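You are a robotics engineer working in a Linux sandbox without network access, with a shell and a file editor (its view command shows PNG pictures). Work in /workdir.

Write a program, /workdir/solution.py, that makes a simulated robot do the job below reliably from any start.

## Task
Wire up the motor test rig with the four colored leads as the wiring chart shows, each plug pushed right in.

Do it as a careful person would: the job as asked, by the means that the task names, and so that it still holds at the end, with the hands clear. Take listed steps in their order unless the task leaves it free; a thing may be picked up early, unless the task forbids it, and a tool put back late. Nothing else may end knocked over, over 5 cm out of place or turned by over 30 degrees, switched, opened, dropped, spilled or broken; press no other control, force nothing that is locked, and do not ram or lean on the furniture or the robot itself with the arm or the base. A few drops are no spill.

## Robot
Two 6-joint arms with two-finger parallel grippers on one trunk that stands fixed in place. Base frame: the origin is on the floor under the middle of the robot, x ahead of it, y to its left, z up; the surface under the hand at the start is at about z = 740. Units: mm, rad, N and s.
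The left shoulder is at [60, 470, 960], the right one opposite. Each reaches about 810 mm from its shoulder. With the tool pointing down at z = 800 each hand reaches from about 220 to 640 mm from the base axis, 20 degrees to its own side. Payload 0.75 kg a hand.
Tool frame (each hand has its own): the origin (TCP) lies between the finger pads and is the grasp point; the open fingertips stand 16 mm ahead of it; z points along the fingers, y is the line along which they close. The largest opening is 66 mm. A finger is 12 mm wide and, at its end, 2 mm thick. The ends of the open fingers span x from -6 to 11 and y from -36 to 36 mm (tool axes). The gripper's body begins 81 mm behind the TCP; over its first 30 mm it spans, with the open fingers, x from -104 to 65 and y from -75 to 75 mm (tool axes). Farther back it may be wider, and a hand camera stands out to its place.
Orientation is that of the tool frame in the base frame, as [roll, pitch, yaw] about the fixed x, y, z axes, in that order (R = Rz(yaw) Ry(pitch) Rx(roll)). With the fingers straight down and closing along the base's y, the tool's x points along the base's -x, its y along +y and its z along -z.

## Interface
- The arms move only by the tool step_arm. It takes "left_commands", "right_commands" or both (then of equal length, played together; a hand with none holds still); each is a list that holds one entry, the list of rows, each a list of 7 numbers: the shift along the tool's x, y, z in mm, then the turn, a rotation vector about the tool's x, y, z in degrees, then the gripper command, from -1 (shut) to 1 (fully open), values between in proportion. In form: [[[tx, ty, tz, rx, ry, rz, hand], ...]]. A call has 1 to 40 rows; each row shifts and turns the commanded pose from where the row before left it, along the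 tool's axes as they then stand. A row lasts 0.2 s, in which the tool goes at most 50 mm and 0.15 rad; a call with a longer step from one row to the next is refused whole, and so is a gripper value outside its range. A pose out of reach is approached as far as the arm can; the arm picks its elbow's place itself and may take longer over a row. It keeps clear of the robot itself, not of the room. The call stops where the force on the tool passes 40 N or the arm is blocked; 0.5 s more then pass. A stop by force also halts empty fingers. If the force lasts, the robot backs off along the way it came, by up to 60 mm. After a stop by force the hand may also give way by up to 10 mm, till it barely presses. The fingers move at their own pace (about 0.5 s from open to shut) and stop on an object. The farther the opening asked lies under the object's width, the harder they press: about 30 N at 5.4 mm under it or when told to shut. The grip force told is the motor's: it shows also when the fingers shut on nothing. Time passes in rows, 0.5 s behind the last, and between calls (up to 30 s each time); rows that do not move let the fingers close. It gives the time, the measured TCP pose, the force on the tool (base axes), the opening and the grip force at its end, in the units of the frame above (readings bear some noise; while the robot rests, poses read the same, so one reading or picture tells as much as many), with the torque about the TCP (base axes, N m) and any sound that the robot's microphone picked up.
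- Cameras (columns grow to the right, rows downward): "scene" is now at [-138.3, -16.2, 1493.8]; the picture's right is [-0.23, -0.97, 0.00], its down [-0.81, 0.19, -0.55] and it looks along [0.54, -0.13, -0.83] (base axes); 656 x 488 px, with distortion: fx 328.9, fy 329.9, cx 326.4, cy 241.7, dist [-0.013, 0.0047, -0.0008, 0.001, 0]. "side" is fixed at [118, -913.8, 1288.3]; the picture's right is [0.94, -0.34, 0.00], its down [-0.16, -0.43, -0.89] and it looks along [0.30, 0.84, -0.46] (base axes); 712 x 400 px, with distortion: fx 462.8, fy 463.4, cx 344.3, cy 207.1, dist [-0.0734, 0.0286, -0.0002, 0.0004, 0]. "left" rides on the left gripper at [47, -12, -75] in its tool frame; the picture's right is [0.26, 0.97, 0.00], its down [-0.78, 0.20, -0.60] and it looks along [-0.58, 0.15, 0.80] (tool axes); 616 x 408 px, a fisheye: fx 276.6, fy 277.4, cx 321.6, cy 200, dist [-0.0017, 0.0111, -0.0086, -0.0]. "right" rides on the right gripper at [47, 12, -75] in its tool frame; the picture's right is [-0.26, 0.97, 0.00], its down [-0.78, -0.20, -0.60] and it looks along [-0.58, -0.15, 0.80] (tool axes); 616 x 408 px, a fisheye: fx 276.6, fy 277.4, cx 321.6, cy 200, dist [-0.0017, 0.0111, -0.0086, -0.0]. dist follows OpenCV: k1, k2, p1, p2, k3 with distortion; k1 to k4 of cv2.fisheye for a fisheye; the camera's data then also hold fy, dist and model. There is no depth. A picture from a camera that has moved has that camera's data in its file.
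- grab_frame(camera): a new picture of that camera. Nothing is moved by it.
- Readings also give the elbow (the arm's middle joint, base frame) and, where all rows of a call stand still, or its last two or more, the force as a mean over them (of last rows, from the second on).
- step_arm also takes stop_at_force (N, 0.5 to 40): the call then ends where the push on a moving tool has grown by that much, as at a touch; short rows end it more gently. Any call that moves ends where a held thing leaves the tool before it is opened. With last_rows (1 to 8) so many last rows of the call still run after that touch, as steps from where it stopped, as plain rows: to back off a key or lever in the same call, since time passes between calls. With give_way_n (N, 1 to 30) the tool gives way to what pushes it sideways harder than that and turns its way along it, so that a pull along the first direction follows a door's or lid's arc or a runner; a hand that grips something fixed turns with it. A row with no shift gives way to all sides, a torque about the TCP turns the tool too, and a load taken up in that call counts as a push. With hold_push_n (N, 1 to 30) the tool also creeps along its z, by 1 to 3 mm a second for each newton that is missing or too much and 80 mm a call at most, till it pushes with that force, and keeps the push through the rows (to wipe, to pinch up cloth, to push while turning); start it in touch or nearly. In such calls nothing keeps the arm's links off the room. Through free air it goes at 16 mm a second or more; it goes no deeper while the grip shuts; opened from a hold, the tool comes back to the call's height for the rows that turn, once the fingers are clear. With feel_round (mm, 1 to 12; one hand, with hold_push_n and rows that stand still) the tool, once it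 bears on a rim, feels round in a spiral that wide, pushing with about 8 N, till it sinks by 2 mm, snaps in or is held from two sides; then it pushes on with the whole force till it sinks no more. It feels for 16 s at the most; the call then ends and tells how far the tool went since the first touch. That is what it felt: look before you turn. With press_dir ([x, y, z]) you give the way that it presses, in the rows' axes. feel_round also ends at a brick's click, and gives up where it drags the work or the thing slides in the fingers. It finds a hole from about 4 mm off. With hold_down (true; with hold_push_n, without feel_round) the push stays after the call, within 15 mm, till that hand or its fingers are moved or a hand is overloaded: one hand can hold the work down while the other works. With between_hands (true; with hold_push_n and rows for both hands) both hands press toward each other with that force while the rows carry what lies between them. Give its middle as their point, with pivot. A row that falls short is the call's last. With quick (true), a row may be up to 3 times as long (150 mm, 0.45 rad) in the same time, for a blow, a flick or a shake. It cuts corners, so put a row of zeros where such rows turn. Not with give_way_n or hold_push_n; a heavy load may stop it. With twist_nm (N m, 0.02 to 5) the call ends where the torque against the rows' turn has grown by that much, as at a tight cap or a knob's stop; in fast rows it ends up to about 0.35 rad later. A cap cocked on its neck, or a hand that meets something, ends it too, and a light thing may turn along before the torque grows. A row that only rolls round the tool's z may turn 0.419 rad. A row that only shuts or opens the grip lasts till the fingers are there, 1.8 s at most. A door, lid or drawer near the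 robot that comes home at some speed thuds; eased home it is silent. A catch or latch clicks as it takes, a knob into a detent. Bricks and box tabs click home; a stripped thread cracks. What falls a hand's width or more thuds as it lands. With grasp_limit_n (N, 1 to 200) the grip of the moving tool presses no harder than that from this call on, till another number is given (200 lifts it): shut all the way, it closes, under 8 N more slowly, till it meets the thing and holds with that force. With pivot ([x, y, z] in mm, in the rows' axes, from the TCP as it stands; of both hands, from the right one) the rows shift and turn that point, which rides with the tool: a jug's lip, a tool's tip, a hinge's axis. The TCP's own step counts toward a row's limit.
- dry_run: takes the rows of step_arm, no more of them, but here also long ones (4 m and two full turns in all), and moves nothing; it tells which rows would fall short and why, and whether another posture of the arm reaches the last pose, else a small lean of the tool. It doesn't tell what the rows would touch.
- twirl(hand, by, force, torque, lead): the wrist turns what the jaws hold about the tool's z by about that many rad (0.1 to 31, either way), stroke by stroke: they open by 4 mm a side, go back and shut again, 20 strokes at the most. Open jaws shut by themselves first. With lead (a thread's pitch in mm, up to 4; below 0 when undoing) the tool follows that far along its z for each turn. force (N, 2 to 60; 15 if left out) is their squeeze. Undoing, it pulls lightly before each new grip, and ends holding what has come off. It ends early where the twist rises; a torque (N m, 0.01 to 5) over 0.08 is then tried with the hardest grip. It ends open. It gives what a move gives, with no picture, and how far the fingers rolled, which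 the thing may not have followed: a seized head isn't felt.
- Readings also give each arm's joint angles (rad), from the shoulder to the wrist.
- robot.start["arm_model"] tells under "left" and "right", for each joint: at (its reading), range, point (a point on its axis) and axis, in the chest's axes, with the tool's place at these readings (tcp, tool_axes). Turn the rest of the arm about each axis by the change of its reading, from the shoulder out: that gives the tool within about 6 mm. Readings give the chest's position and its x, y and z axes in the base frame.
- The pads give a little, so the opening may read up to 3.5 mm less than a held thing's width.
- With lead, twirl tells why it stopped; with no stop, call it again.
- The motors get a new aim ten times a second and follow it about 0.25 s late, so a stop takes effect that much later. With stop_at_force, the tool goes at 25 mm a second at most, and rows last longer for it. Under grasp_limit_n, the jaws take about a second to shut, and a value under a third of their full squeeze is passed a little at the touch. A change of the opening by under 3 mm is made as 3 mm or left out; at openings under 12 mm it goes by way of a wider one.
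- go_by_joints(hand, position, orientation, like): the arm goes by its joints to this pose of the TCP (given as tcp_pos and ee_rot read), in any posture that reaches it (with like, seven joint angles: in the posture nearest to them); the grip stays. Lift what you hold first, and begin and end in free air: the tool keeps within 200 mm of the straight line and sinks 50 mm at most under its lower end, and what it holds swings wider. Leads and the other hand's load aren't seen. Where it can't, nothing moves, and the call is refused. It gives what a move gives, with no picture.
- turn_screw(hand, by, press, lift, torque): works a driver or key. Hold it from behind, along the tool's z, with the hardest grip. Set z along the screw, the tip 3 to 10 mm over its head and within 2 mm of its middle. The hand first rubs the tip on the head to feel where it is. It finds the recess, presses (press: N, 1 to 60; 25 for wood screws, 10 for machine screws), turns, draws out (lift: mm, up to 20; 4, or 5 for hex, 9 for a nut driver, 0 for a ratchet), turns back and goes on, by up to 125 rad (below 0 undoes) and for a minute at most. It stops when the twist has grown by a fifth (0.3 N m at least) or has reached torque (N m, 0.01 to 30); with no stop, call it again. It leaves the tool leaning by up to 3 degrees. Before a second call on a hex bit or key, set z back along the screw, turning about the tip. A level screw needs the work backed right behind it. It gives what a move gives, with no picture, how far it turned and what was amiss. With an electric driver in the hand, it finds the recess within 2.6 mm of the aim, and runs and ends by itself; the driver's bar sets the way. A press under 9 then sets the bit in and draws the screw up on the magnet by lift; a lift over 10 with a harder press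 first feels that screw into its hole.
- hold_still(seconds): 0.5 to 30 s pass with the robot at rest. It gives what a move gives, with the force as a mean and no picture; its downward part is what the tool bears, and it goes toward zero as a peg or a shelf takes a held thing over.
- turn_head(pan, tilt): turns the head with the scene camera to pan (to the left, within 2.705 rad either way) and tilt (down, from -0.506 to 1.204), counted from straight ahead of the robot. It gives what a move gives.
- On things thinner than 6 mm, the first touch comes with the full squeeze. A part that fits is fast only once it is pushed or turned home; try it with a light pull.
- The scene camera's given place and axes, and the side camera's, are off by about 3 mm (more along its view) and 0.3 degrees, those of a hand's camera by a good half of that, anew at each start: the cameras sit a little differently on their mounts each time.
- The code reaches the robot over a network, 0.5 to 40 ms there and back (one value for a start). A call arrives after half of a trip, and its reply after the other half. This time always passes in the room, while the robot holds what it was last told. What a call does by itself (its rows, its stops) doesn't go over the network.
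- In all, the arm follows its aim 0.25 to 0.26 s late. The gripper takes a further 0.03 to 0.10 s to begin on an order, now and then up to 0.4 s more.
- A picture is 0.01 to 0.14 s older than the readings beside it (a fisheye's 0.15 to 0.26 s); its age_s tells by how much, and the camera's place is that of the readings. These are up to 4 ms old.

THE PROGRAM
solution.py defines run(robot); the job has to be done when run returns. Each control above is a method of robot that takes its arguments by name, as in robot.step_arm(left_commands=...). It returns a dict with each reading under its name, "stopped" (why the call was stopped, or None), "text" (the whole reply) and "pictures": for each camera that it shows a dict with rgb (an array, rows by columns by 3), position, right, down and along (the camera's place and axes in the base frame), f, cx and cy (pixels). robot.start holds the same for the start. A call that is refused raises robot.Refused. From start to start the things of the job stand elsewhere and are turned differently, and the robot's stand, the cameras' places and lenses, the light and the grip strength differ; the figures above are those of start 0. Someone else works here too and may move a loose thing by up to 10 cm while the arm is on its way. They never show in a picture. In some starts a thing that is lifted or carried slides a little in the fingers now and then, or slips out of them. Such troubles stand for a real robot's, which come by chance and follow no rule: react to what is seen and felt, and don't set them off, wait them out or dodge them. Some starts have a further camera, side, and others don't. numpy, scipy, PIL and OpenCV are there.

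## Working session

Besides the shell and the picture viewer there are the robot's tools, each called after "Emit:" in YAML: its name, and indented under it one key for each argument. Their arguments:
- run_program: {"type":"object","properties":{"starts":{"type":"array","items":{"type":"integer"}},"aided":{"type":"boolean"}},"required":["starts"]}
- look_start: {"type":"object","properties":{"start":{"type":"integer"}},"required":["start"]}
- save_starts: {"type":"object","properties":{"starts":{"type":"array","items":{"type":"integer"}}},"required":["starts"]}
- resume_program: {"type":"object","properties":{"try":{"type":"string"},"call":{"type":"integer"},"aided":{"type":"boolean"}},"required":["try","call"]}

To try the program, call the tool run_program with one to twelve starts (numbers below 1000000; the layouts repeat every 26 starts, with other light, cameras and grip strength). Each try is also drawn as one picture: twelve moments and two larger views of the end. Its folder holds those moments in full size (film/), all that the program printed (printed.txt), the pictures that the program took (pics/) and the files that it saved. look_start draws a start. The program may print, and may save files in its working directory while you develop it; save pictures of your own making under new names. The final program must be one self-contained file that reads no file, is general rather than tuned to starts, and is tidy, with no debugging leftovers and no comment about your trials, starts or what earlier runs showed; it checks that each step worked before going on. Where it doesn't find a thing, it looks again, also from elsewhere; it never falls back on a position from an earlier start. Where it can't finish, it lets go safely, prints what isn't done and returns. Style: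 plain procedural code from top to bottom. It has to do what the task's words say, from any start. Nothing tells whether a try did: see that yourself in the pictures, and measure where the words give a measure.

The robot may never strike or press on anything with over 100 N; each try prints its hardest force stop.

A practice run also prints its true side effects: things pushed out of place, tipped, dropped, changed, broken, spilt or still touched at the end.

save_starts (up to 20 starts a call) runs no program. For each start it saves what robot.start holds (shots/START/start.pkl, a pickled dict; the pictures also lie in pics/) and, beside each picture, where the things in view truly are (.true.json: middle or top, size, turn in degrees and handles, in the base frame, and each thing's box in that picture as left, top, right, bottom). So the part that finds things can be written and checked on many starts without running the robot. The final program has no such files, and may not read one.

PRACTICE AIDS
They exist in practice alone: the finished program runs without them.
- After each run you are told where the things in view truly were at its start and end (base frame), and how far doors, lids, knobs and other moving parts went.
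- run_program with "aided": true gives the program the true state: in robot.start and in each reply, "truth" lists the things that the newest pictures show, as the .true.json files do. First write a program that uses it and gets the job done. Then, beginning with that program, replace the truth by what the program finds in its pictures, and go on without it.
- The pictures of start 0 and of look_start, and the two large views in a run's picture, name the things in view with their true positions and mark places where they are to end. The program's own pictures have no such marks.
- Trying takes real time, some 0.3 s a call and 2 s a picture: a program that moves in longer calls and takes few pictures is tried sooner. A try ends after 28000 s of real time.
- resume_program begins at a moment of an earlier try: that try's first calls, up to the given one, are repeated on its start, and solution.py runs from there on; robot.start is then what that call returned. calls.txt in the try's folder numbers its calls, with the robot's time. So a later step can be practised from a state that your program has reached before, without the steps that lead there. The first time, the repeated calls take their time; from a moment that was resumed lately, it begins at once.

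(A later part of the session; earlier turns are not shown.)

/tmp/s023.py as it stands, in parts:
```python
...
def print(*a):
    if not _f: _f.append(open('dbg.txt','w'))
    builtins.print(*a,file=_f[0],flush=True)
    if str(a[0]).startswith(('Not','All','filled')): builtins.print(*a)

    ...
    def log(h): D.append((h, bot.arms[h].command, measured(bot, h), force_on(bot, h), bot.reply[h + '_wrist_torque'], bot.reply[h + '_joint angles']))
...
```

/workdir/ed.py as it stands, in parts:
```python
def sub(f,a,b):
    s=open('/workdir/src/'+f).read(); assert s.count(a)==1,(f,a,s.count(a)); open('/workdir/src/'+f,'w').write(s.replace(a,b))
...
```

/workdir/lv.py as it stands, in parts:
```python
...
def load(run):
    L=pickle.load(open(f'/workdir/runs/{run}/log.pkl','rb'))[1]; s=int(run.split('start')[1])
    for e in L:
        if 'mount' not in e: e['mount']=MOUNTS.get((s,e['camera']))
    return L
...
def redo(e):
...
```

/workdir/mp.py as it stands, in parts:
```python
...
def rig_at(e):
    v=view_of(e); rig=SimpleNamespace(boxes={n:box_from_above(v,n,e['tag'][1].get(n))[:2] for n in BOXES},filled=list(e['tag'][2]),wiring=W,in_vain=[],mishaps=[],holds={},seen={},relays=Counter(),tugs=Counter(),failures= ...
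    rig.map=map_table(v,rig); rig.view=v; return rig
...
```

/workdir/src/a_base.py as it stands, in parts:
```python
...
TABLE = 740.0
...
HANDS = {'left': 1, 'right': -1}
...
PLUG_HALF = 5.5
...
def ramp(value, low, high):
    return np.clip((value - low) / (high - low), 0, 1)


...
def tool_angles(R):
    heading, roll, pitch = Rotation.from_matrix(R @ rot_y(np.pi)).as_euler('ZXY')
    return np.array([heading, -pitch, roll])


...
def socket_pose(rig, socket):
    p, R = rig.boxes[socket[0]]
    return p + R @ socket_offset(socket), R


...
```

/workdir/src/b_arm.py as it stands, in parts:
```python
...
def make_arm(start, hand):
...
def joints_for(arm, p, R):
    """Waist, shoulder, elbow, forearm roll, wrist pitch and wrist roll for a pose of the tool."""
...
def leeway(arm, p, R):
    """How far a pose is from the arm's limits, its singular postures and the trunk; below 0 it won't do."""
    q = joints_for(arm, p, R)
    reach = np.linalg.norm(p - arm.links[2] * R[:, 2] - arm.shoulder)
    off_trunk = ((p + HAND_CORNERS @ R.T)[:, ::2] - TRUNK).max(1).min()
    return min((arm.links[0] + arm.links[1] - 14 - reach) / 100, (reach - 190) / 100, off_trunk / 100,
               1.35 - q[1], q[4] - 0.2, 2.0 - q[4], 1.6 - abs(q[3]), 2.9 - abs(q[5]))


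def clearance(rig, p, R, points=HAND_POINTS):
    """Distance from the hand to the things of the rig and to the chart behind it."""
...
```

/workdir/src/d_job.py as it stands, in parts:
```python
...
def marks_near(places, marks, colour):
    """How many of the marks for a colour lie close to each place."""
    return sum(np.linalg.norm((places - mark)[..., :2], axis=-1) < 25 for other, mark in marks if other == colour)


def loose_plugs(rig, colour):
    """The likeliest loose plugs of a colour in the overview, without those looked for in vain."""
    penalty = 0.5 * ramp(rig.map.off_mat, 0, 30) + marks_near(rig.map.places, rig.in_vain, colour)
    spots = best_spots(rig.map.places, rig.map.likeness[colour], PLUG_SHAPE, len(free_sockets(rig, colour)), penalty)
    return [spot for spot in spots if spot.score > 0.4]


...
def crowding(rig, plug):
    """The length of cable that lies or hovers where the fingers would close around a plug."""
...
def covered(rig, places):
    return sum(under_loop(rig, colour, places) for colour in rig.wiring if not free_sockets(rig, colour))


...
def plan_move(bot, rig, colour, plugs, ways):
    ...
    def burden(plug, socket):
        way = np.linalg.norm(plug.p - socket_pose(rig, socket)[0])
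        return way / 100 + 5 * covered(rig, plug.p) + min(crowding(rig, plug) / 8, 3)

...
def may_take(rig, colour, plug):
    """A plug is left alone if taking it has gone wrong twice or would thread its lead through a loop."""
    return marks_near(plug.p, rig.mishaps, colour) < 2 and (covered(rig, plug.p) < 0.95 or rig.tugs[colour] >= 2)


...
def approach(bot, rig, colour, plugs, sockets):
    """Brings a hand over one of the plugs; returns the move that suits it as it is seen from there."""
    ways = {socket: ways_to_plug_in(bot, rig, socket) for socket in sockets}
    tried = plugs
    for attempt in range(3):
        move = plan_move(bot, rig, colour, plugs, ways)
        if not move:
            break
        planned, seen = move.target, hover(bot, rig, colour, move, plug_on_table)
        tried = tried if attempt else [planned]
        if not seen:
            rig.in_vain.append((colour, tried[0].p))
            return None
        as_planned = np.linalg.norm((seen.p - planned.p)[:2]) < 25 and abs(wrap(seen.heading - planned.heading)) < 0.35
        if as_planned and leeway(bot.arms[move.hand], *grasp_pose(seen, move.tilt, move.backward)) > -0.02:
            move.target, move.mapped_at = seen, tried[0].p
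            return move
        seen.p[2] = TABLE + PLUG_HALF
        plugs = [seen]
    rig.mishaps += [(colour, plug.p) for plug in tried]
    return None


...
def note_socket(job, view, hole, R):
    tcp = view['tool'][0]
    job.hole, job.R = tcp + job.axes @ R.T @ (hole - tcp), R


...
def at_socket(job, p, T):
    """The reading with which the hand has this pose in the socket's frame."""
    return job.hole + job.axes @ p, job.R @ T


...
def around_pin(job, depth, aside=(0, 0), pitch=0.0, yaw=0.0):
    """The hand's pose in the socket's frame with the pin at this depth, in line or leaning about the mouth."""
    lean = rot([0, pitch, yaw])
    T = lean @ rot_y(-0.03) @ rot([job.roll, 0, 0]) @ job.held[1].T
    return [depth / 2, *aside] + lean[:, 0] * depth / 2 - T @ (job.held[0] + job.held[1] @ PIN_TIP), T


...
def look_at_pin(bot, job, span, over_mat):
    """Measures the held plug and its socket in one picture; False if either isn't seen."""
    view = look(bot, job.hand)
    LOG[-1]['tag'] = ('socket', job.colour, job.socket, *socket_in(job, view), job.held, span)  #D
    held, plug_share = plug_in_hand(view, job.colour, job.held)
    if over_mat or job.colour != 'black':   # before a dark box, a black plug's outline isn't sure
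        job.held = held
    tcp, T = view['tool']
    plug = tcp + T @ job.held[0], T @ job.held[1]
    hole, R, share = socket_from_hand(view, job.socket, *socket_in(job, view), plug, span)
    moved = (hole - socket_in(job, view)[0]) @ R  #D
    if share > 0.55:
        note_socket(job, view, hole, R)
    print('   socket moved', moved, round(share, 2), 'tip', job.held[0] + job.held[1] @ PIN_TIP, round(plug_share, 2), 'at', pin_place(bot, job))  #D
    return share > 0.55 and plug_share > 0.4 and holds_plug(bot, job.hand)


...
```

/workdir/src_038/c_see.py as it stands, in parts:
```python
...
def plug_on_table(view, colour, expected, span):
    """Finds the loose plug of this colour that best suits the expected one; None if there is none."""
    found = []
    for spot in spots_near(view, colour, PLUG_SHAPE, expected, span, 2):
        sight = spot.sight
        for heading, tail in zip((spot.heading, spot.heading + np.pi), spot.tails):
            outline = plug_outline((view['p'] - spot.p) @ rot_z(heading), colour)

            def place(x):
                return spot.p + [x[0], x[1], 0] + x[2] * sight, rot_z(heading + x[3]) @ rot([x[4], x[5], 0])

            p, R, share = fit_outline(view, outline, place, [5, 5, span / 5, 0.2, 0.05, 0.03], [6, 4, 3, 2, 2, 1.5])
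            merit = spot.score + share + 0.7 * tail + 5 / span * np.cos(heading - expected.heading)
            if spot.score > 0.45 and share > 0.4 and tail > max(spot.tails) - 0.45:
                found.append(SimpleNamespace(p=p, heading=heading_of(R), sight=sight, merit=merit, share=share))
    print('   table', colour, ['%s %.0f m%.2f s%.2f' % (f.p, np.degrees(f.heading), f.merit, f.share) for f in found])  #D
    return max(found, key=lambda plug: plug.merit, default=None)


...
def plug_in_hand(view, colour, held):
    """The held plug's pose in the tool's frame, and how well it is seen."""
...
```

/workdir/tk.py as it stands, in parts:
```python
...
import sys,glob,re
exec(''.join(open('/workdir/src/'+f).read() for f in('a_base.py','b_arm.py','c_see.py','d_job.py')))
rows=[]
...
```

View /workdir/v/b.png

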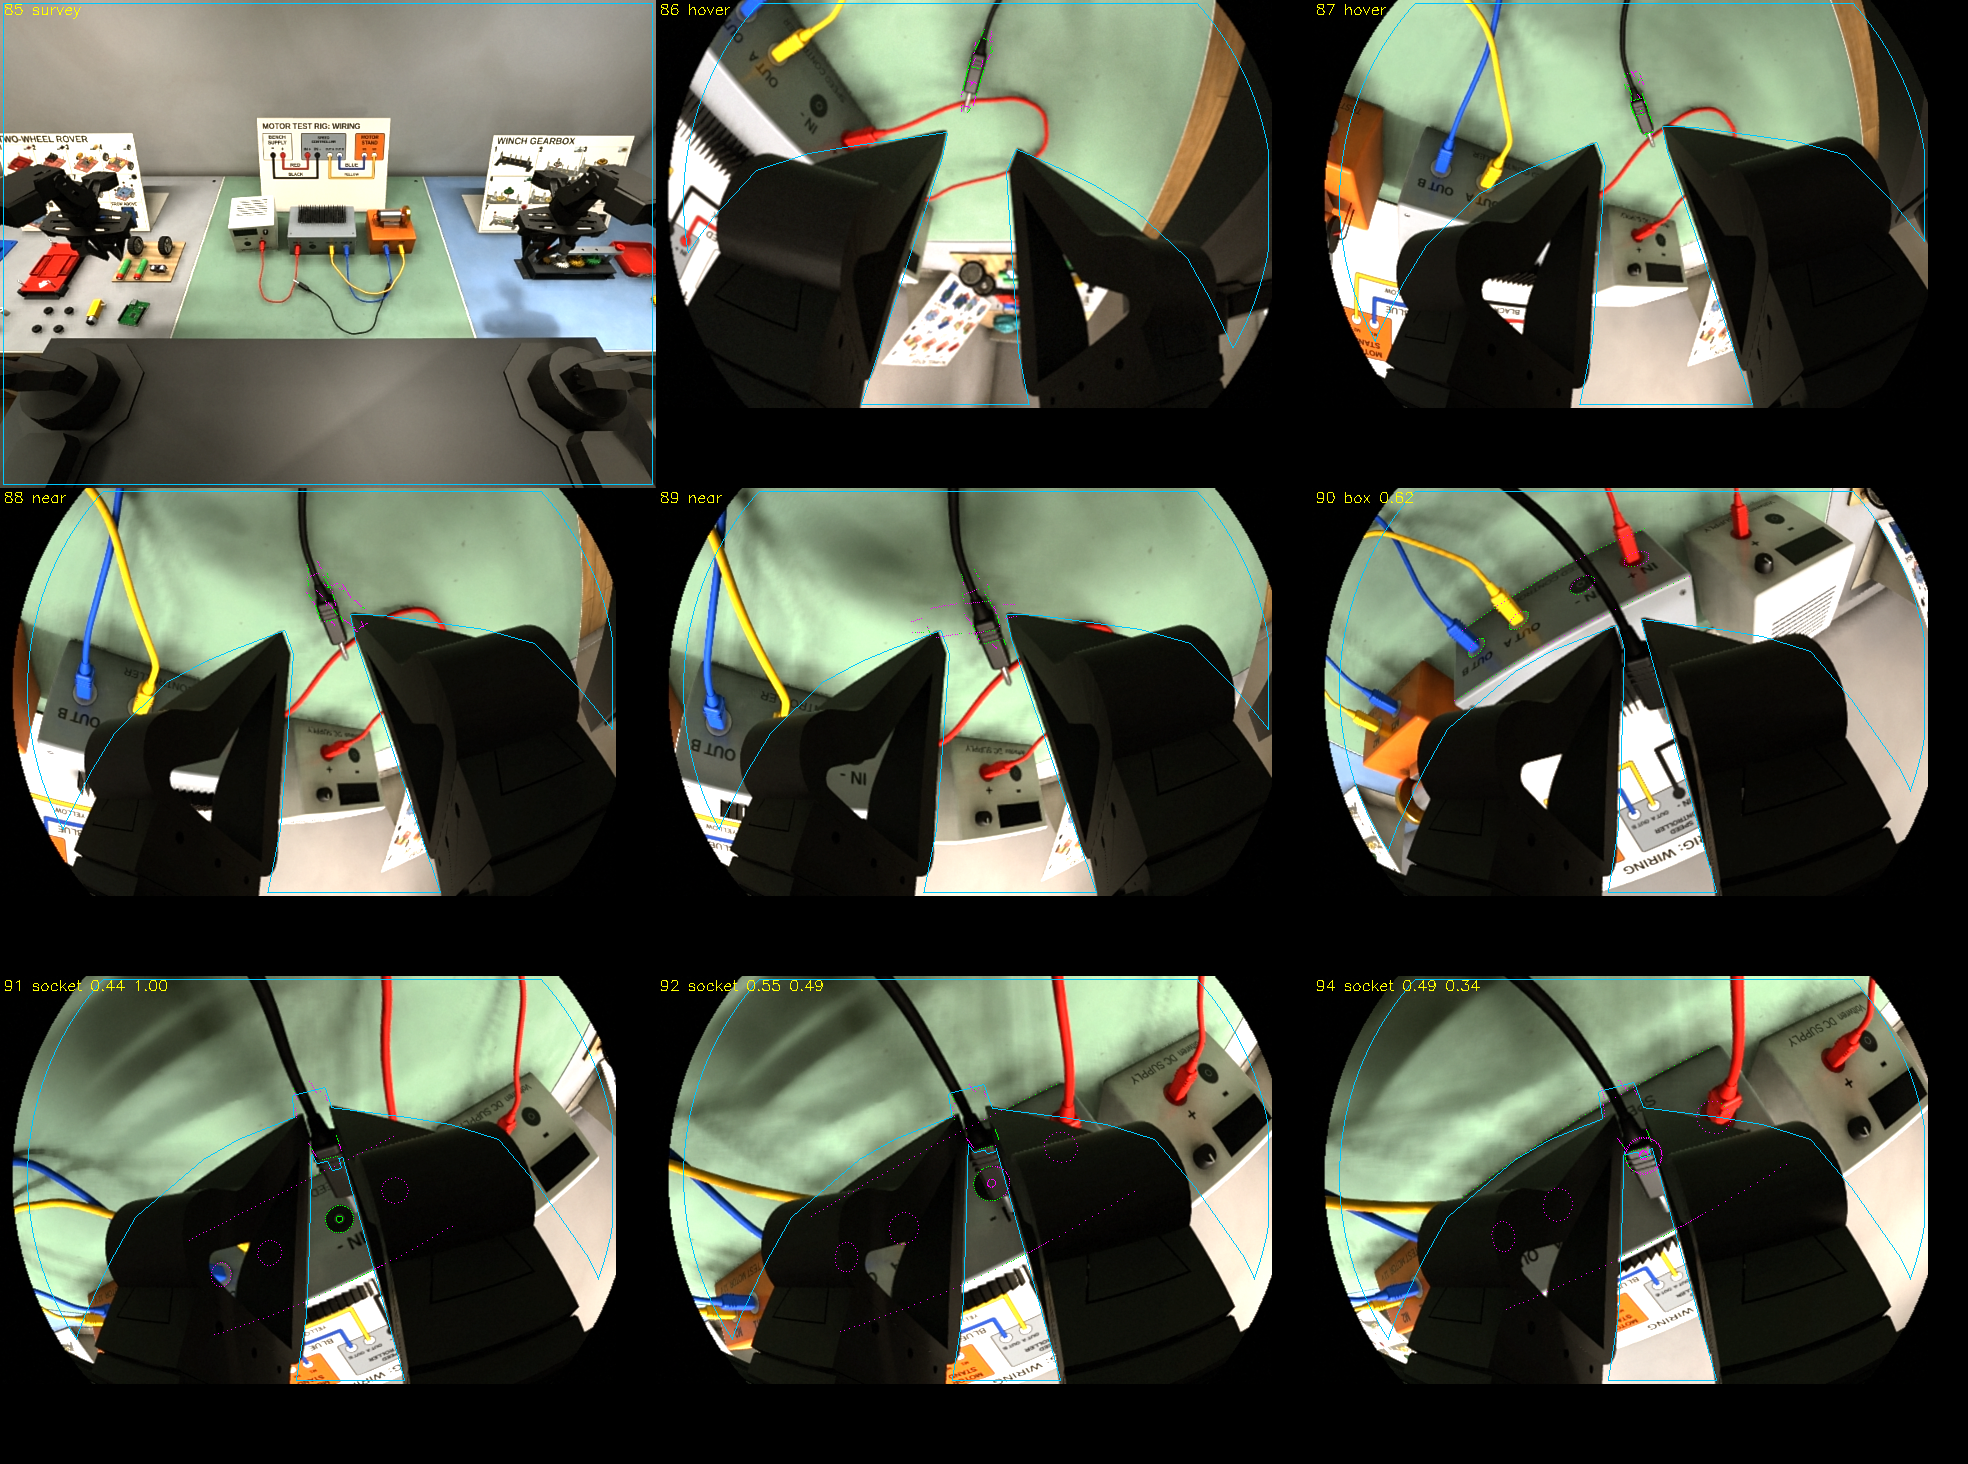

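View /workdir/v/a.png

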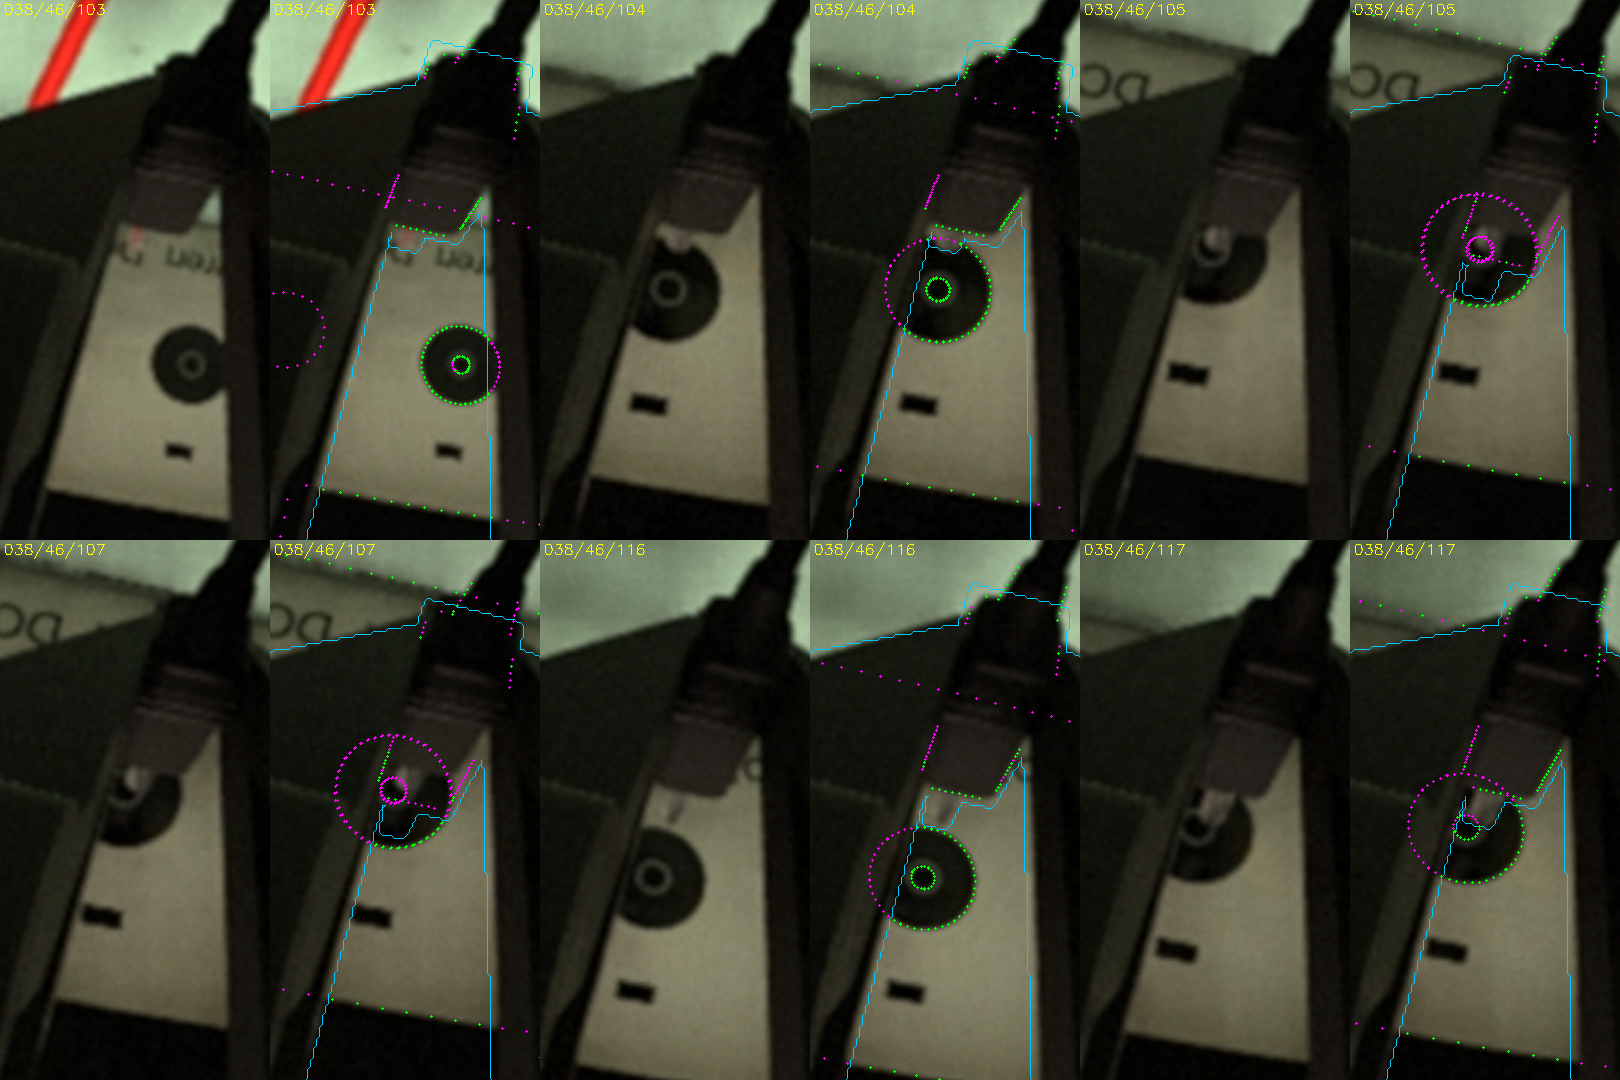

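```bash
cd /workdir && cat mp.py | head -30; cat > st.py <<'E'
"room at every stage-0 socket look"
from mp import *
import io, contextlib
out=[]
for s in sys.argv[2:]:
    run=f'{sys.argv[1]}_start{s}'; L=load(run); model=pickle.load(open(f'runs/{run}/log.pkl','rb'))[0]
    st={'arm_model':model,'chest axes':np.eye(3),'chest position':np.array(L[0]['reply']['chest position'])}
    bot=SimpleNamespace(arms={h:make_arm(st,h) for h in HANDS})
    for i,e in enumerate(L):
        t=e['tag']
        if t[0]=='survey': last=e
        if t[0]=='socket' and t[6]==14:
            with contextlib.redirect_stdout(io.StringIO()):
                rig=rig_at(last); v,((held,_),(hole,R,sh))=redo(e)
            if sh<.55: continue
            T=v['tool'][1]; roll=tool_angles(R.T@T)[2]
            job=SimpleNamespace(hand=e['camera'],held=held,roll=roll,axes=rig.boxes[t[2][0]][1],socket=t[2]); note_socket(job,v,hole,R)
            p,T=around_pin(job,12); H,Q=socket_pose(rig,t[2])
            P,TT=at_socket(job,p,T); arm=bot.arms[job.hand]
            out.append((leeway(arm,P,TT),clearance(rig,H+Q@p,Q@T),s,i,t[2][1],np.round(joints_for(arm,P,TT),2).tolist(),round(arm.links[0]+arm.links[1]-np.linalg.norm(P-arm.links[2]*TT[:,2]-arm.shoulder)),round(tool_angles(T)[1],2)))
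for o in sorted(out)[:12]: print('%.2f %.1f'%o[:2],*o[2:])
print()
for o in sorted(out,key=lambda o:o[1])[:8]: print('%.2f %.1f'%o[:2],*o[2:])
E
python st.py 038 28 31 34 36 37 39 40 42 43 44 46 48
```

```text
from lv import *
import lv
_p=print
W={'red':[SOCKETS[1],SOCKETS[2]],'black':[SOCKETS[0],SOCKETS[3]],'yellow':[SOCKETS[4],SOCKETS[7]],'blue':[SOCKETS[5],SOCKETS[6]]}
def rig_at(e):
    v=view_of(e); rig=SimpleNamespace(boxes={n:box_from_above(v,n,e['tag'][1].get(n))[:2] for n in BOXES},filled=list(e['tag'][2]),wiring=W,in_vain=[],mishaps=[],holds={},seen={},relays=Counter(),tugs=Counter(),failures=Counter())
    rig.map=map_table(v,rig); rig.view=v; return rig
def paint(rig):
    L=rig.map.cables; im=np.full(L['red'].shape+(3,),40.)
    for c,k in dict(red=(255,0,0),blue=(0,90,255),yellow=(255,230,0),black=(255,255,255)).items(): im+=L[c][...,None]*k
    im[rig.map.off_mat>0]+=(0,30,0)
    return np.ascontiguousarray(im.clip(0,255).astype(np.uint8)[::-1,::-1])
if __name__=='__main__':
    ims=[]
    for a in sys.argv[2:]:
        s,i=a.split('/'); rig=rig_at(load(f'{sys.argv[1]}_start{s}')[int(i)]); im=paint(rig); cv2.putText(im,a,(3,14),0,.5,(0,255,0),1); ims.append(im)
    mont(ims,'/workdir/v/a.png',3)
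-0.10 20.0 36 23 + [-0.8, 0.71, 1.9, 1.7, 0.45, -2.35] 255 0.69
0.09 17.8 43 23 M1 [0.66, 0.69, 1.81, -1.16, 0.29, 1.71] 232 0.53
0.11 13.7 31 50 - [-0.71, 0.64, 1.89, 1.26, 0.31, -1.8] 251 0.58
0.12 13.8 36 64 OUT A [0.96, 1.23, 0.65, -0.41, 1.05, 1.23] 32 0.47
0.15 13.7 44 61 OUT A [0.98, 1.2, 0.75, -0.54, 0.92, 1.2] 42 0.54
0.16 17.4 36 29 + [-0.79, 0.7, 1.86, 1.44, 0.41, -2.07] 243 0.62
0.17 14.3 42 64 OUT A [0.93, 1.18, 0.76, -0.5, 0.96, 1.18] 44 0.46
0.20 18.3 31 5 + [-0.84, 0.71, 1.82, 1.4, 0.44, -2.02] 233 0.66
0.21 11.8 46 93 IN- [1.06, 1.14, 1.02, -1.15, 0.61, 2.02] 78 0.78
0.22 14.7 37 62 OUT A [0.96, 1.13, 0.87, -0.58, 0.94, 1.28] 56 0.5
0.22 15.2 34 65 OUT A [0.98, 1.13, 0.85, -0.47, 0.94, 1.23] 54 0.42
0.22 15.0 34 104 IN- [1.0, 1.13, 0.9, -0.43, 0.63, 1.35] 60 0.47

0.46 8.6 36 77 - [-0.58, 0.71, 1.61, 0.18, 0.66, -0.75] 185 0.17
0.21 11.8 46 93 IN- [1.06, 1.14, 1.02, -1.15, 0.61, 2.02] 78 0.78
0.41 12.1 31 33 M1 [0.79, 0.81, 1.51, -0.71, 0.61, 1.53] 164 0.45
0.27 12.4 46 103 - [-0.71, 0.72, 1.78, 1.21, 0.47, -1.93] 224 0.66
0.26 12.5 40 76 IN- [-0.96, 1.09, 0.97, 0.61, 0.84, -1.41] 70 0.54
0.31 12.7 44 84 IN- [-0.95, 1.04, 1.08, 0.72, 0.89, -1.5] 87 0.54
0.28 13.0 46 115 - [-0.67, 0.71, 1.69, 0.75, 0.48, -1.46] 204 0.51
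0.27 13.2 28 88 IN- [-0.97, 1.08, 0.97, 0.49, 0.9, -1.25] 70 0.47
```

```bash
cd /workdir && python - <<'E'
import pickle
m=pickle.load(open('runs/038_start36/log.pkl','rb'))[0]
print(m['left']['range'])
E
```

```text
[[-3.05433, 3.05433], [-1.81514, 1.22173], [0.0, 0.0], [0.03491, 3.10669], [-3.05433, 3.05433], [-1.8326, 2.19911], [-3.05433, 3.05433]]
```

```bash
cd /workdir && grep -E '^(==|RESULT| plan)' runs/038_start42/dbg.txt | tail -32 | cut -c1-200; python lv.py 038_start42 | tr ' ' '\n' | grep survey | tr '\n' ' '; cat sv.py
```

```text
== black 457 [(array([ 432., -162.]), -170, 0.63), (array([ 222., -144.]), -90, 0.6)]
 plan left [ 222.  -144.   745.5] -90 tilt 0.45 False ('supply', '-') 0 0.7
RESULT no approach
== yellow 468 [(array([428., 222.]), 20, 1.09), (array([392., 304.]), 20, 1.06)]
 plan left [428.  222.  745.5] 20 tilt 0.25 False ('motor', 'M2') (array([290. , -48. , 745.5]), 0) 4.7
RESULT relay
== yellow 515 [(array([298., -56.]), -10, 1.14), (array([328., 152.]), 30, 1.13)]
 plan right [298.  -56.  745.5] -10 tilt 0.45 False ('motor', 'M2') 0 0.5
RESULT in M2
== yellow 600 [(array([288., -36.]), 130, 1.12)]
 plan right [288.  -36.  745.5] 130 tilt 0.45 False ('controller', 'OUT A') 0 2.9
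RESULT in OUT A
== black 708 [(array([ 430., -164.]), 20, 0.74), (array([366., -90.]), 20, 0.61)]
 plan right [366.  -90.  745.5] 20 tilt 0.25 False ('supply', '-') (array([362. ,   0. , 745.5]), -30) 4.9
RESULT not taken
== black 721 [(array([ 430., -164.]), 20, 0.73), (array([366., -90.]), 20, 0.6)]
 plan right [366.  -90.  745.5] 20 tilt 0.25 False ('supply', '-') (array([362. ,   0. , 745.5]), -30) 4.9
RESULT not taken
== black 737 [(array([ 430., -164.]), 20, 0.73), (array([366., -90.]), 20, 0.61)]
 plan right [ 356.  -188.   745.5] -170 tilt 0.12 False None (array([ 270. , -260. ,  745.5]), -170) -4.2
RESULT tug True
== black 780 [(array([ 352., -232.]), 0, 1.13), (array([ 224., -156.]), 80, 0.69)]
 plan right [ 224.  -156.   745.5] 80 tilt 0.12 False ('supply', '-') (array([290. ,  24. , 745.5]), -30) 4.4
 plan left [ 229.2 -159.5  745.5] -111 tilt 0.55 False ('supply', '-') 0 2.4
RESULT no approach
== black 800 [(array([ 352., -232.]), 0, 1.14), (array([ 224., -198.]), -80, 0.65)]
 plan left [ 224.  -198.   745.5] -80 tilt 0.62 False ('supply', '-') 0 3.1
 plan right [ 225.7 -229.2  745.5] -75 tilt 0.25 False ('supply', '-') (array([314. ,  24. , 745.5]), 0) 4.2
RESULT no approach
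== black 820 [(array([ 352., -232.]), 0, 1.14), (array([366., -90.]), 20, 0.6)]
 plan right [366.  -90.  745.5] 20 tilt 0.25 False ('supply', '-') (array([362. ,   0. , 745.5]), -30) 4.9
RESULT not taken
0:survey 1:survey 10:survey 20:survey 30:survey 39:survey 41:survey 44:survey 46:survey 50:survey 59:survey 68:survey 71:survey 75:survey 79:survey 82:survey 85:survey "survey crops: python sv.py RUN S [first last]"
from lv import *
L=load(f'{sys.argv[1]}_start{sys.argv[2]}'); ims=[]
S=[(i,e) for i,e in enumerate(L) if e['tag'][0]=='survey']
if len(sys.argv)>3: S=[x for x in S if float(sys.argv[3])<=x[1]['reply']['t']<=float(sys.argv[4])]
y0=None
for i,e in S[:16]:
    v=view_of(e)
    if y0 is None: y0=box_from_above(v,'controller')[0][1]
    places,col,seen=top_view(v,np.arange(660,130,-1.6),np.arange(y0+390,y0-390,-1.6),745.5)
    im=np.ascontiguousarray(np.clip(col*min(2.2,190/np.percentile(col,85)),0,255).astype(np.uint8)); cv2.putText(im,f"{i} t{e['reply']['t']:.0f}",(3,14),0,.5,(255,255,0),1); ims.append(im)
mont(ims,'/workdir/v/a.png',4)
```

```bash
cd /workdir && python sv.py 038 42 300 900; grep -E '^(==|RESULT| plan)' runs/038_start42/dbg.txt | head -24 | cut -c1-200
```

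```text
== red 16 [(array([466., 118.]), -10, 1.09), (array([442.,  32.]), -10, 1.08)]
 plan left [466.  118.  745.5] -10 tilt 0.62 False ('supply', '+') 0 2.0
RESULT in +
== red 97 [(array([446.,  30.]), -30, 1.1)]
 plan left [446.   30.  745.5] -30 tilt 0.45 False ('controller', 'IN+') 0 1.6
RESULT in IN+
== blue 227 [(array([ 450., -126.]), 10, 1.13), (array([440., -36.]), 10, 1.1)]
 plan right [440.  -36.  745.5] 10 tilt 0.45 False ('controller', 'OUT B') 0 1.6
RESULT in OUT B
== blue 342 [(array([ 454., -126.]), 10, 1.17)]
 plan right [ 454.  -126.   745.5] 10 tilt 0.45 False ('motor', 'M1') 0 0.5
RESULT in M1
== black 425 [(array([ 432., -162.]), -170, 0.64), (array([ 222., -170.]), -90, 0.63)]
 plan left [ 222.  -170.   745.5] -90 tilt 0.45 False ('supply', '-') 0 1.8
RESULT no approach
== black 437 [(array([ 432., -162.]), -170, 0.63), (array([222., -94.]), 90, 0.61)]
 plan right [222.  -94.  745.5] 90 tilt 0.25 False ('supply', '-') (array([338. ,  24. , 745.5]), 0) 4.8
 plan left [228.2 -84.5 745.5] -93 tilt 0.45 False ('supply', '-') 0 0.5
RESULT no approach
== black 457 [(array([ 432., -162.]), -170, 0.63), (array([ 222., -144.]), -90, 0.6)]
 plan left [ 222.  -144.   745.5] -90 tilt 0.45 False ('supply', '-') 0 0.7
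RESULT no approach
== yellow 468 [(array([428., 222.]), 20, 1.09), (array([392., 304.]), 20, 1.06)]
 plan left [428.  222.  745.5] 20 tilt 0.25 False ('motor', 'M2') (array([290. , -48. , 745.5]), 0) 4.7
```

View /workdir/v/a.png

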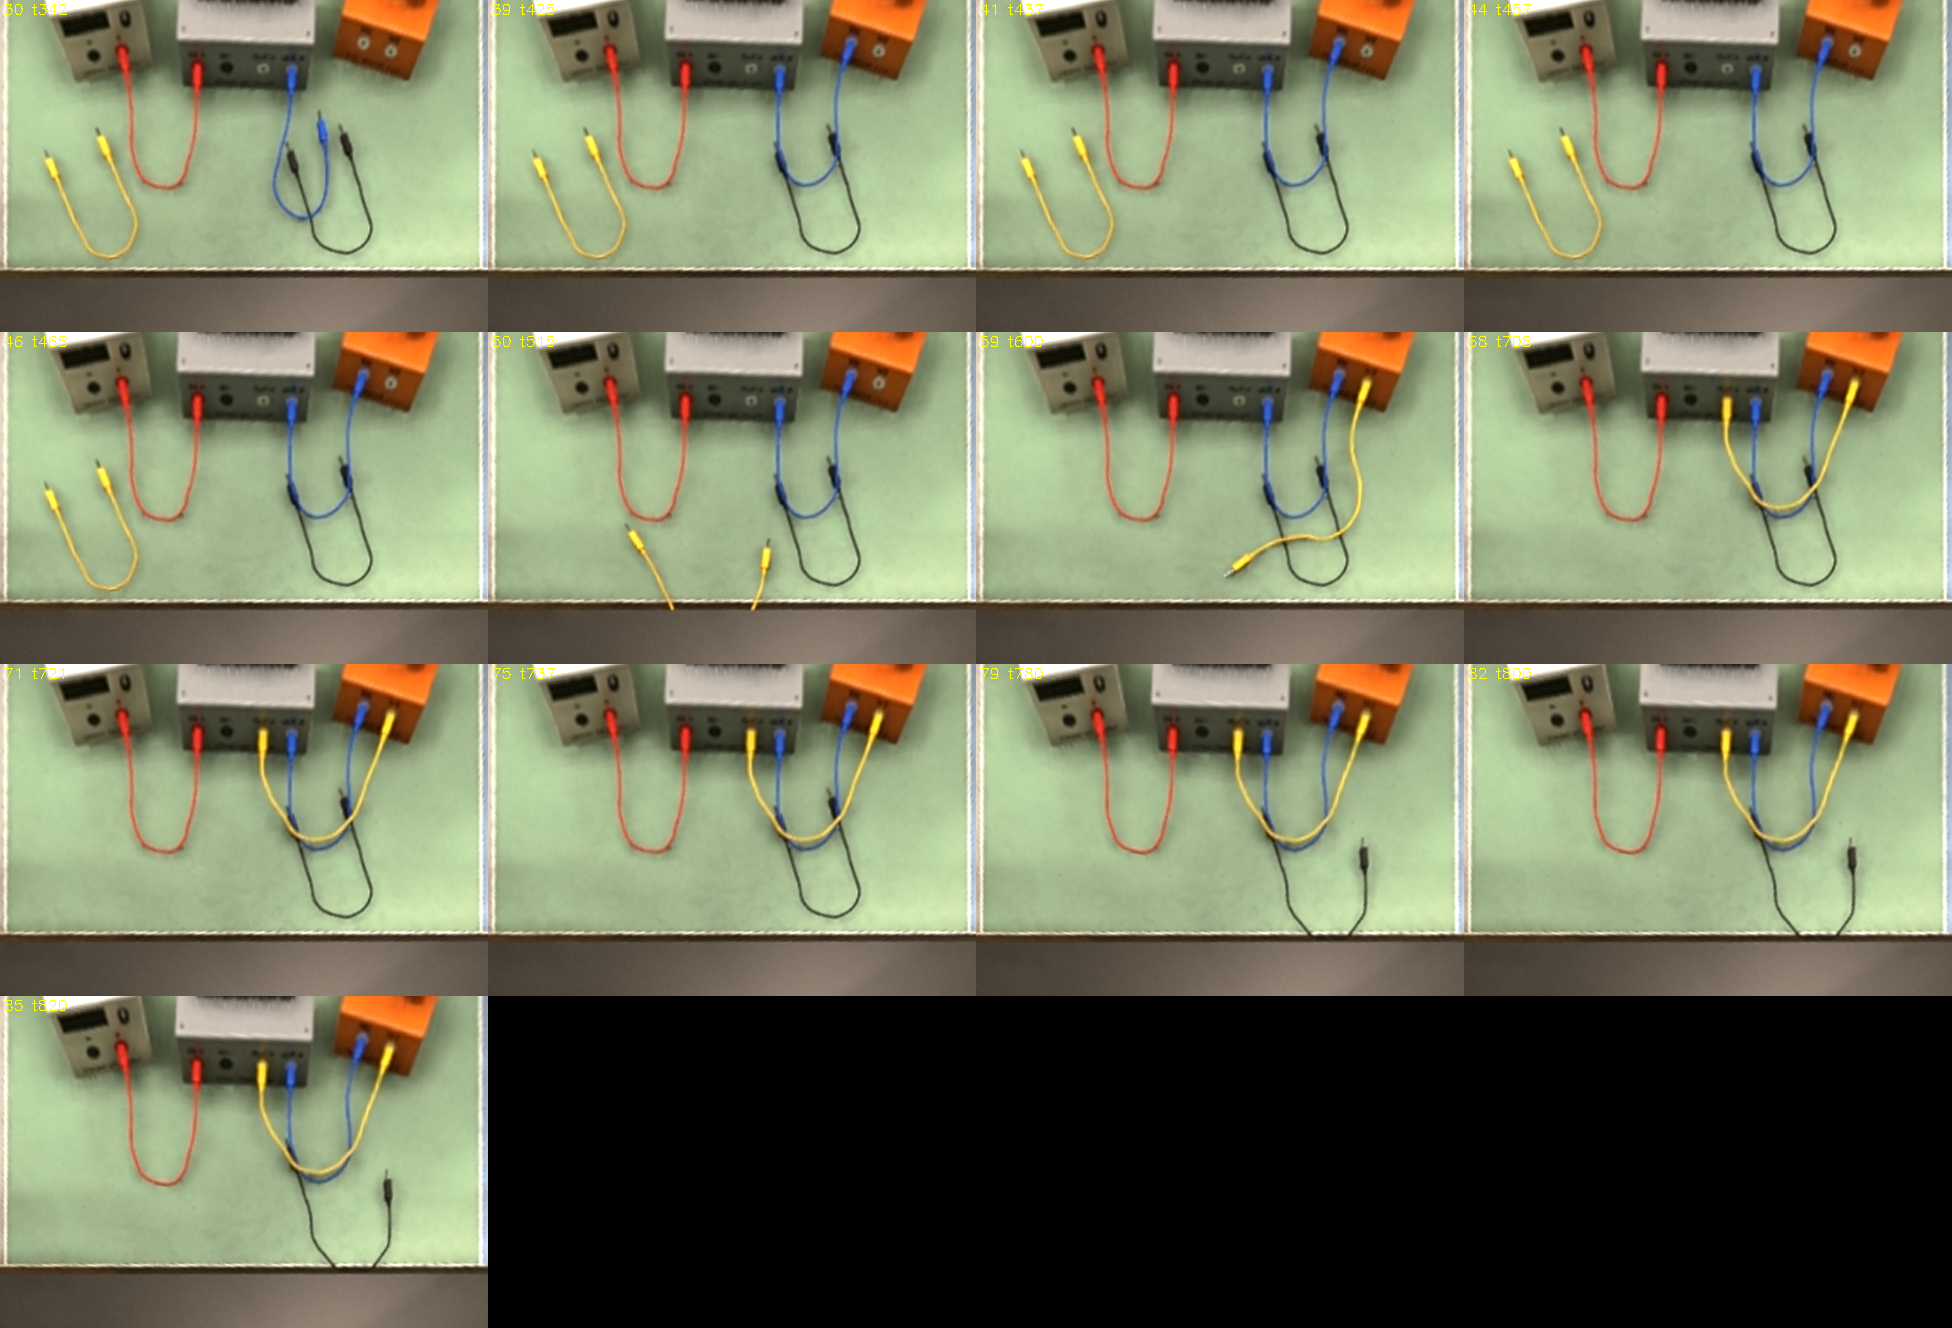

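```bash
cd /workdir && python - <<'E'
from ed import *
sub('d_job.py',"penalty = 0.5 * ramp(rig.map.off_mat, 0, 30) +","penalty = 0.45 * ramp(rig.map.off_mat, 0, 6) +")
sub('d_job.py','''    """A plug is left alone if taking it has gone wrong twice or would thread its lead through a loop."""
    return marks_near(plug.p, rig.mishaps, colour) < 2 and (covered(rig, plug.p) < 0.95 or rig.tugs[colour] >= 2)''',
'''    """A plug is left alone if taking it has gone wrong twice; if it lies under other leads, tugs come first."""
    lies_free = plug.score > 0.8 and covered(rig, plug.p) < 0.95
    return marks_near(plug.p, rig.mishaps, colour) < 2 and (lies_free or rig.tugs[colour] >= 2)''')
sub('d_job.py',"return way / 100 + 5 * covered(rig, plug.p) + min(crowding(rig, plug) / 8, 3)",
"return way / 100 + 5 * covered(rig, plug.p) + min(crowding(rig, plug) / 8, 3) + 4 * ramp(plug.score, 1, 0.6)")
sub('d_job.py',"        seen.p[2] = TABLE + PLUG_HALF\n","        seen.p[2], seen.score = TABLE + PLUG_HALF, planned.score\n")
sub('c_see.py',"merit = spot.score + share + 0.7 * tail + 5 / span * np.cos(heading - expected.heading)",
"away = np.linalg.norm(spot.p - expected.p)\n            merit = spot.score + share + 0.7 * tail + (5 * np.cos(heading - expected.heading) - 0.2 * away) / span")
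sub('b_arm.py',"1.35 - q[1], q[4] - 0.2, 2.0 - q[4], 1.6 - abs(q[3]), 2.9 - abs(q[5]))",
"1.35 - q[1], q[4] - 0.2, 2.0 - q[4], max(1.6 - abs(q[3]), -0.01), 2.1 - abs(q[3]), 2.9 - abs(q[5]))")
sub('d_job.py','''    held, plug_share = plug_in_hand(view, job.colour, job.held)
    if over_mat or job.colour != 'black':   # before a dark box, a black plug's outline isn't sure
        job.held = held
''','''    plug_share = 1
    if over_mat or job.colour != 'black':   # before a dark box, a black plug's outline isn't sure
        job.held, plug_share = plug_in_hand(view, job.colour, job.held)
''')
E
awk '/RESULT in -/{c++} c==1' runs/038_start28/dbg.txt | head -24 | cut -c1-200;  awk '/RESULT in \+/{c++} c==1' runs/038_start44/dbg.txt | head -34 | cut -c1-200
```

```text
RESULT in -
== black 758 [(array([328., -80.]), -90, 0.86)]
 plan left [328.  -80.  745.5] -90 tilt 0.45 False ('controller', 'IN-') 0 2.7
   table black ['[333.8 -91.  745.7] -81 m2.34 s0.73', '[334.9 -92.6 746. ] 94 m1.96 s0.76', '[325.6 -49.7 744.2] 84 m1.50 s0.45']
   table black ['[337.1 -91.1 747.1] -80 m2.46 s0.58']
   table black ['[338.4 -92.1 748.6] -79 m2.66 s0.69']
   in the way 42
RESULT not taken
== black 778 [(array([328., -80.]), -90, 0.86)]
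 plan left [328.  -80.  745.5] -90 tilt 0.45 False ('controller', 'IN-') 0 2.7
   table black ['[333.8 -91.3 745. ] -81 m2.24 s0.62', '[334.7 -90.9 746.1] 94 m1.97 s0.70']
   table black ['[337.5 -90.8 744.9] -80 m2.49 s0.62']
   table black ['[338.9 -93.2 745.7] -79 m2.62 s0.64']
   in the way 36
RESULT not taken
== black 797 [(array([328., -80.]), -90, 0.86)]
 plan left [334.  -18.  745.5] -90 tilt 0.25 False None (array([270. ,  80. , 745.5]), -90) -5.3
   cable black ['[327.  -18.  745.5] -90 s0.85', '[330.   30.  745.5] -110 s0.64']
   cable black ['[331.  -18.  745.5] -90 s0.87', '[329.  -48.  745.5] -90 s0.43']
   cable black ['[332.  -18.  745.5] -90 s0.92', '[330.  -48.  745.5] -100 s0.43']
   down [0.6 0.3 2.3] 0.5 [-5.1  9.6  5.5] 2.0
   grip 1.8 31.5 [ 1.1  0.  -0.3] [-4.5  6.6  1.8]
RESULT tug True
== black 829 [(array([282., -12.]), -90, 1.17)]
RESULT in +
== yellow 388 [(array([418., 230.]), 10, 1.15), (array([430., 140.]), 10, 1.1)]
 plan left [272.  134.  745.5] -40 tilt 0.12 False None (array([330. ,  40. , 745.5]), -40) -4.1
   cable yellow ['[274.  140.  745.5] -40 s0.84', '[258.  167.  745.5] -80 s0.65']
   cable yellow ['[270.  139.  745.5] -40 s0.82', '[298.  125.  745.5] -10 s0.41']
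   cable yellow ['[269.  138.  745.5] -40 s0.87', '[255.  163.  745.5] -80 s0.41']
   down [ 0.  -0.6 -1.9] -4.5 [-4.4  8.   8. ] 2.5
   grip 2.7 27.7 [-0.4  1.1 -0.5] [0.2 0.  2.1]
RESULT tug True
== yellow 422 [(array([400., 220.]), 40, 1.14), (array([446., 130.]), 50, 1.1)]
RESULT no approach
== yellow 424 [(array([400., 220.]), 40, 1.14), (array([446., 130.]), 50, 1.1)]
RESULT no approach
== yellow 426 [(array([400., 220.]), 40, 1.13), (array([446., 130.]), 50, 1.11)]
 plan left [396.   70.  745.5] -140 tilt 0.25 False None (array([310. ,   0. , 745.5]), -140) -4.2
   cable yellow ['[391.   76.  745.5] -140 s0.85', '[365.   59.  745.5] -160 s0.65']
   cable yellow ['[392.   76.  745.5] -140 s0.86', '[367.   59.  745.5] -160 s0.40']
   cable yellow ['[392.   75.  745.5] -140 s0.87', '[367.   58.  745.5] -160 s0.40']
   down [ 1.4 -1.4 -3.7] -9.5 [-3.4  3.5  6.6] 2.2
   grip 2.3 27.5 [ 1.6 -0.8  0.5] [-2.1  1.7  1.4]
RESULT tug True
== yellow 467 [(array([380., 202.]), 50, 1.15), (array([378.,  50.]), 30, 1.13)]
 plan right [378.   50.  745.5] 30 tilt 0.45 False ('motor', 'M2') 0 0.5
   table yellow ['[375.2  32.9 745. ] 26 m2.86 s1.00']
   table yellow ['[377.7  34.7 743.9] 26 m3.06 s1.00']
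   table yellow ['[380.1  37.1 742.6] 26 m2.99 s0.93']
   down [ 0.8  1.9 -0.7] -4.5 [-1.1 -0.1  8.1] 2.1
   grip 9.9 27.8 [-0.1 -0.6 -0.6] [-2.1 -3.8  3.3]
   draw 220 316.47960664831464 0.4
   box M2 [ -5.3 -14.1  -0.9] [-0.3  2.1 -4.5] 0.72
   socket moved [ 8.4 -6.5 -0.1] 0.99 tip [-33.8  -0.1  30.3] 0.87 at [-76.1  21.9   3. ]
   socket moved [-3.4  5.5 -0.3] 0.88 tip [-33.8  -0.   28.3] 0.92 at [-20.   -2.    1.5]
   socket moved [-1.6  1.7 -0.1] 0.9 tip [-34.   -0.   28.3] 0.91 at [-5.9 -2.8  0.2]
     in [0. 0.] [-2.8  0.4 -0.1] 0.6:-0 1.1:-1 3.5:-2 4.6:-2 5.7:-6 [5.7 1.6 0.3] T [5.2 0.2 0.4] y-1 p-3 box[ 555 -155]-4
```

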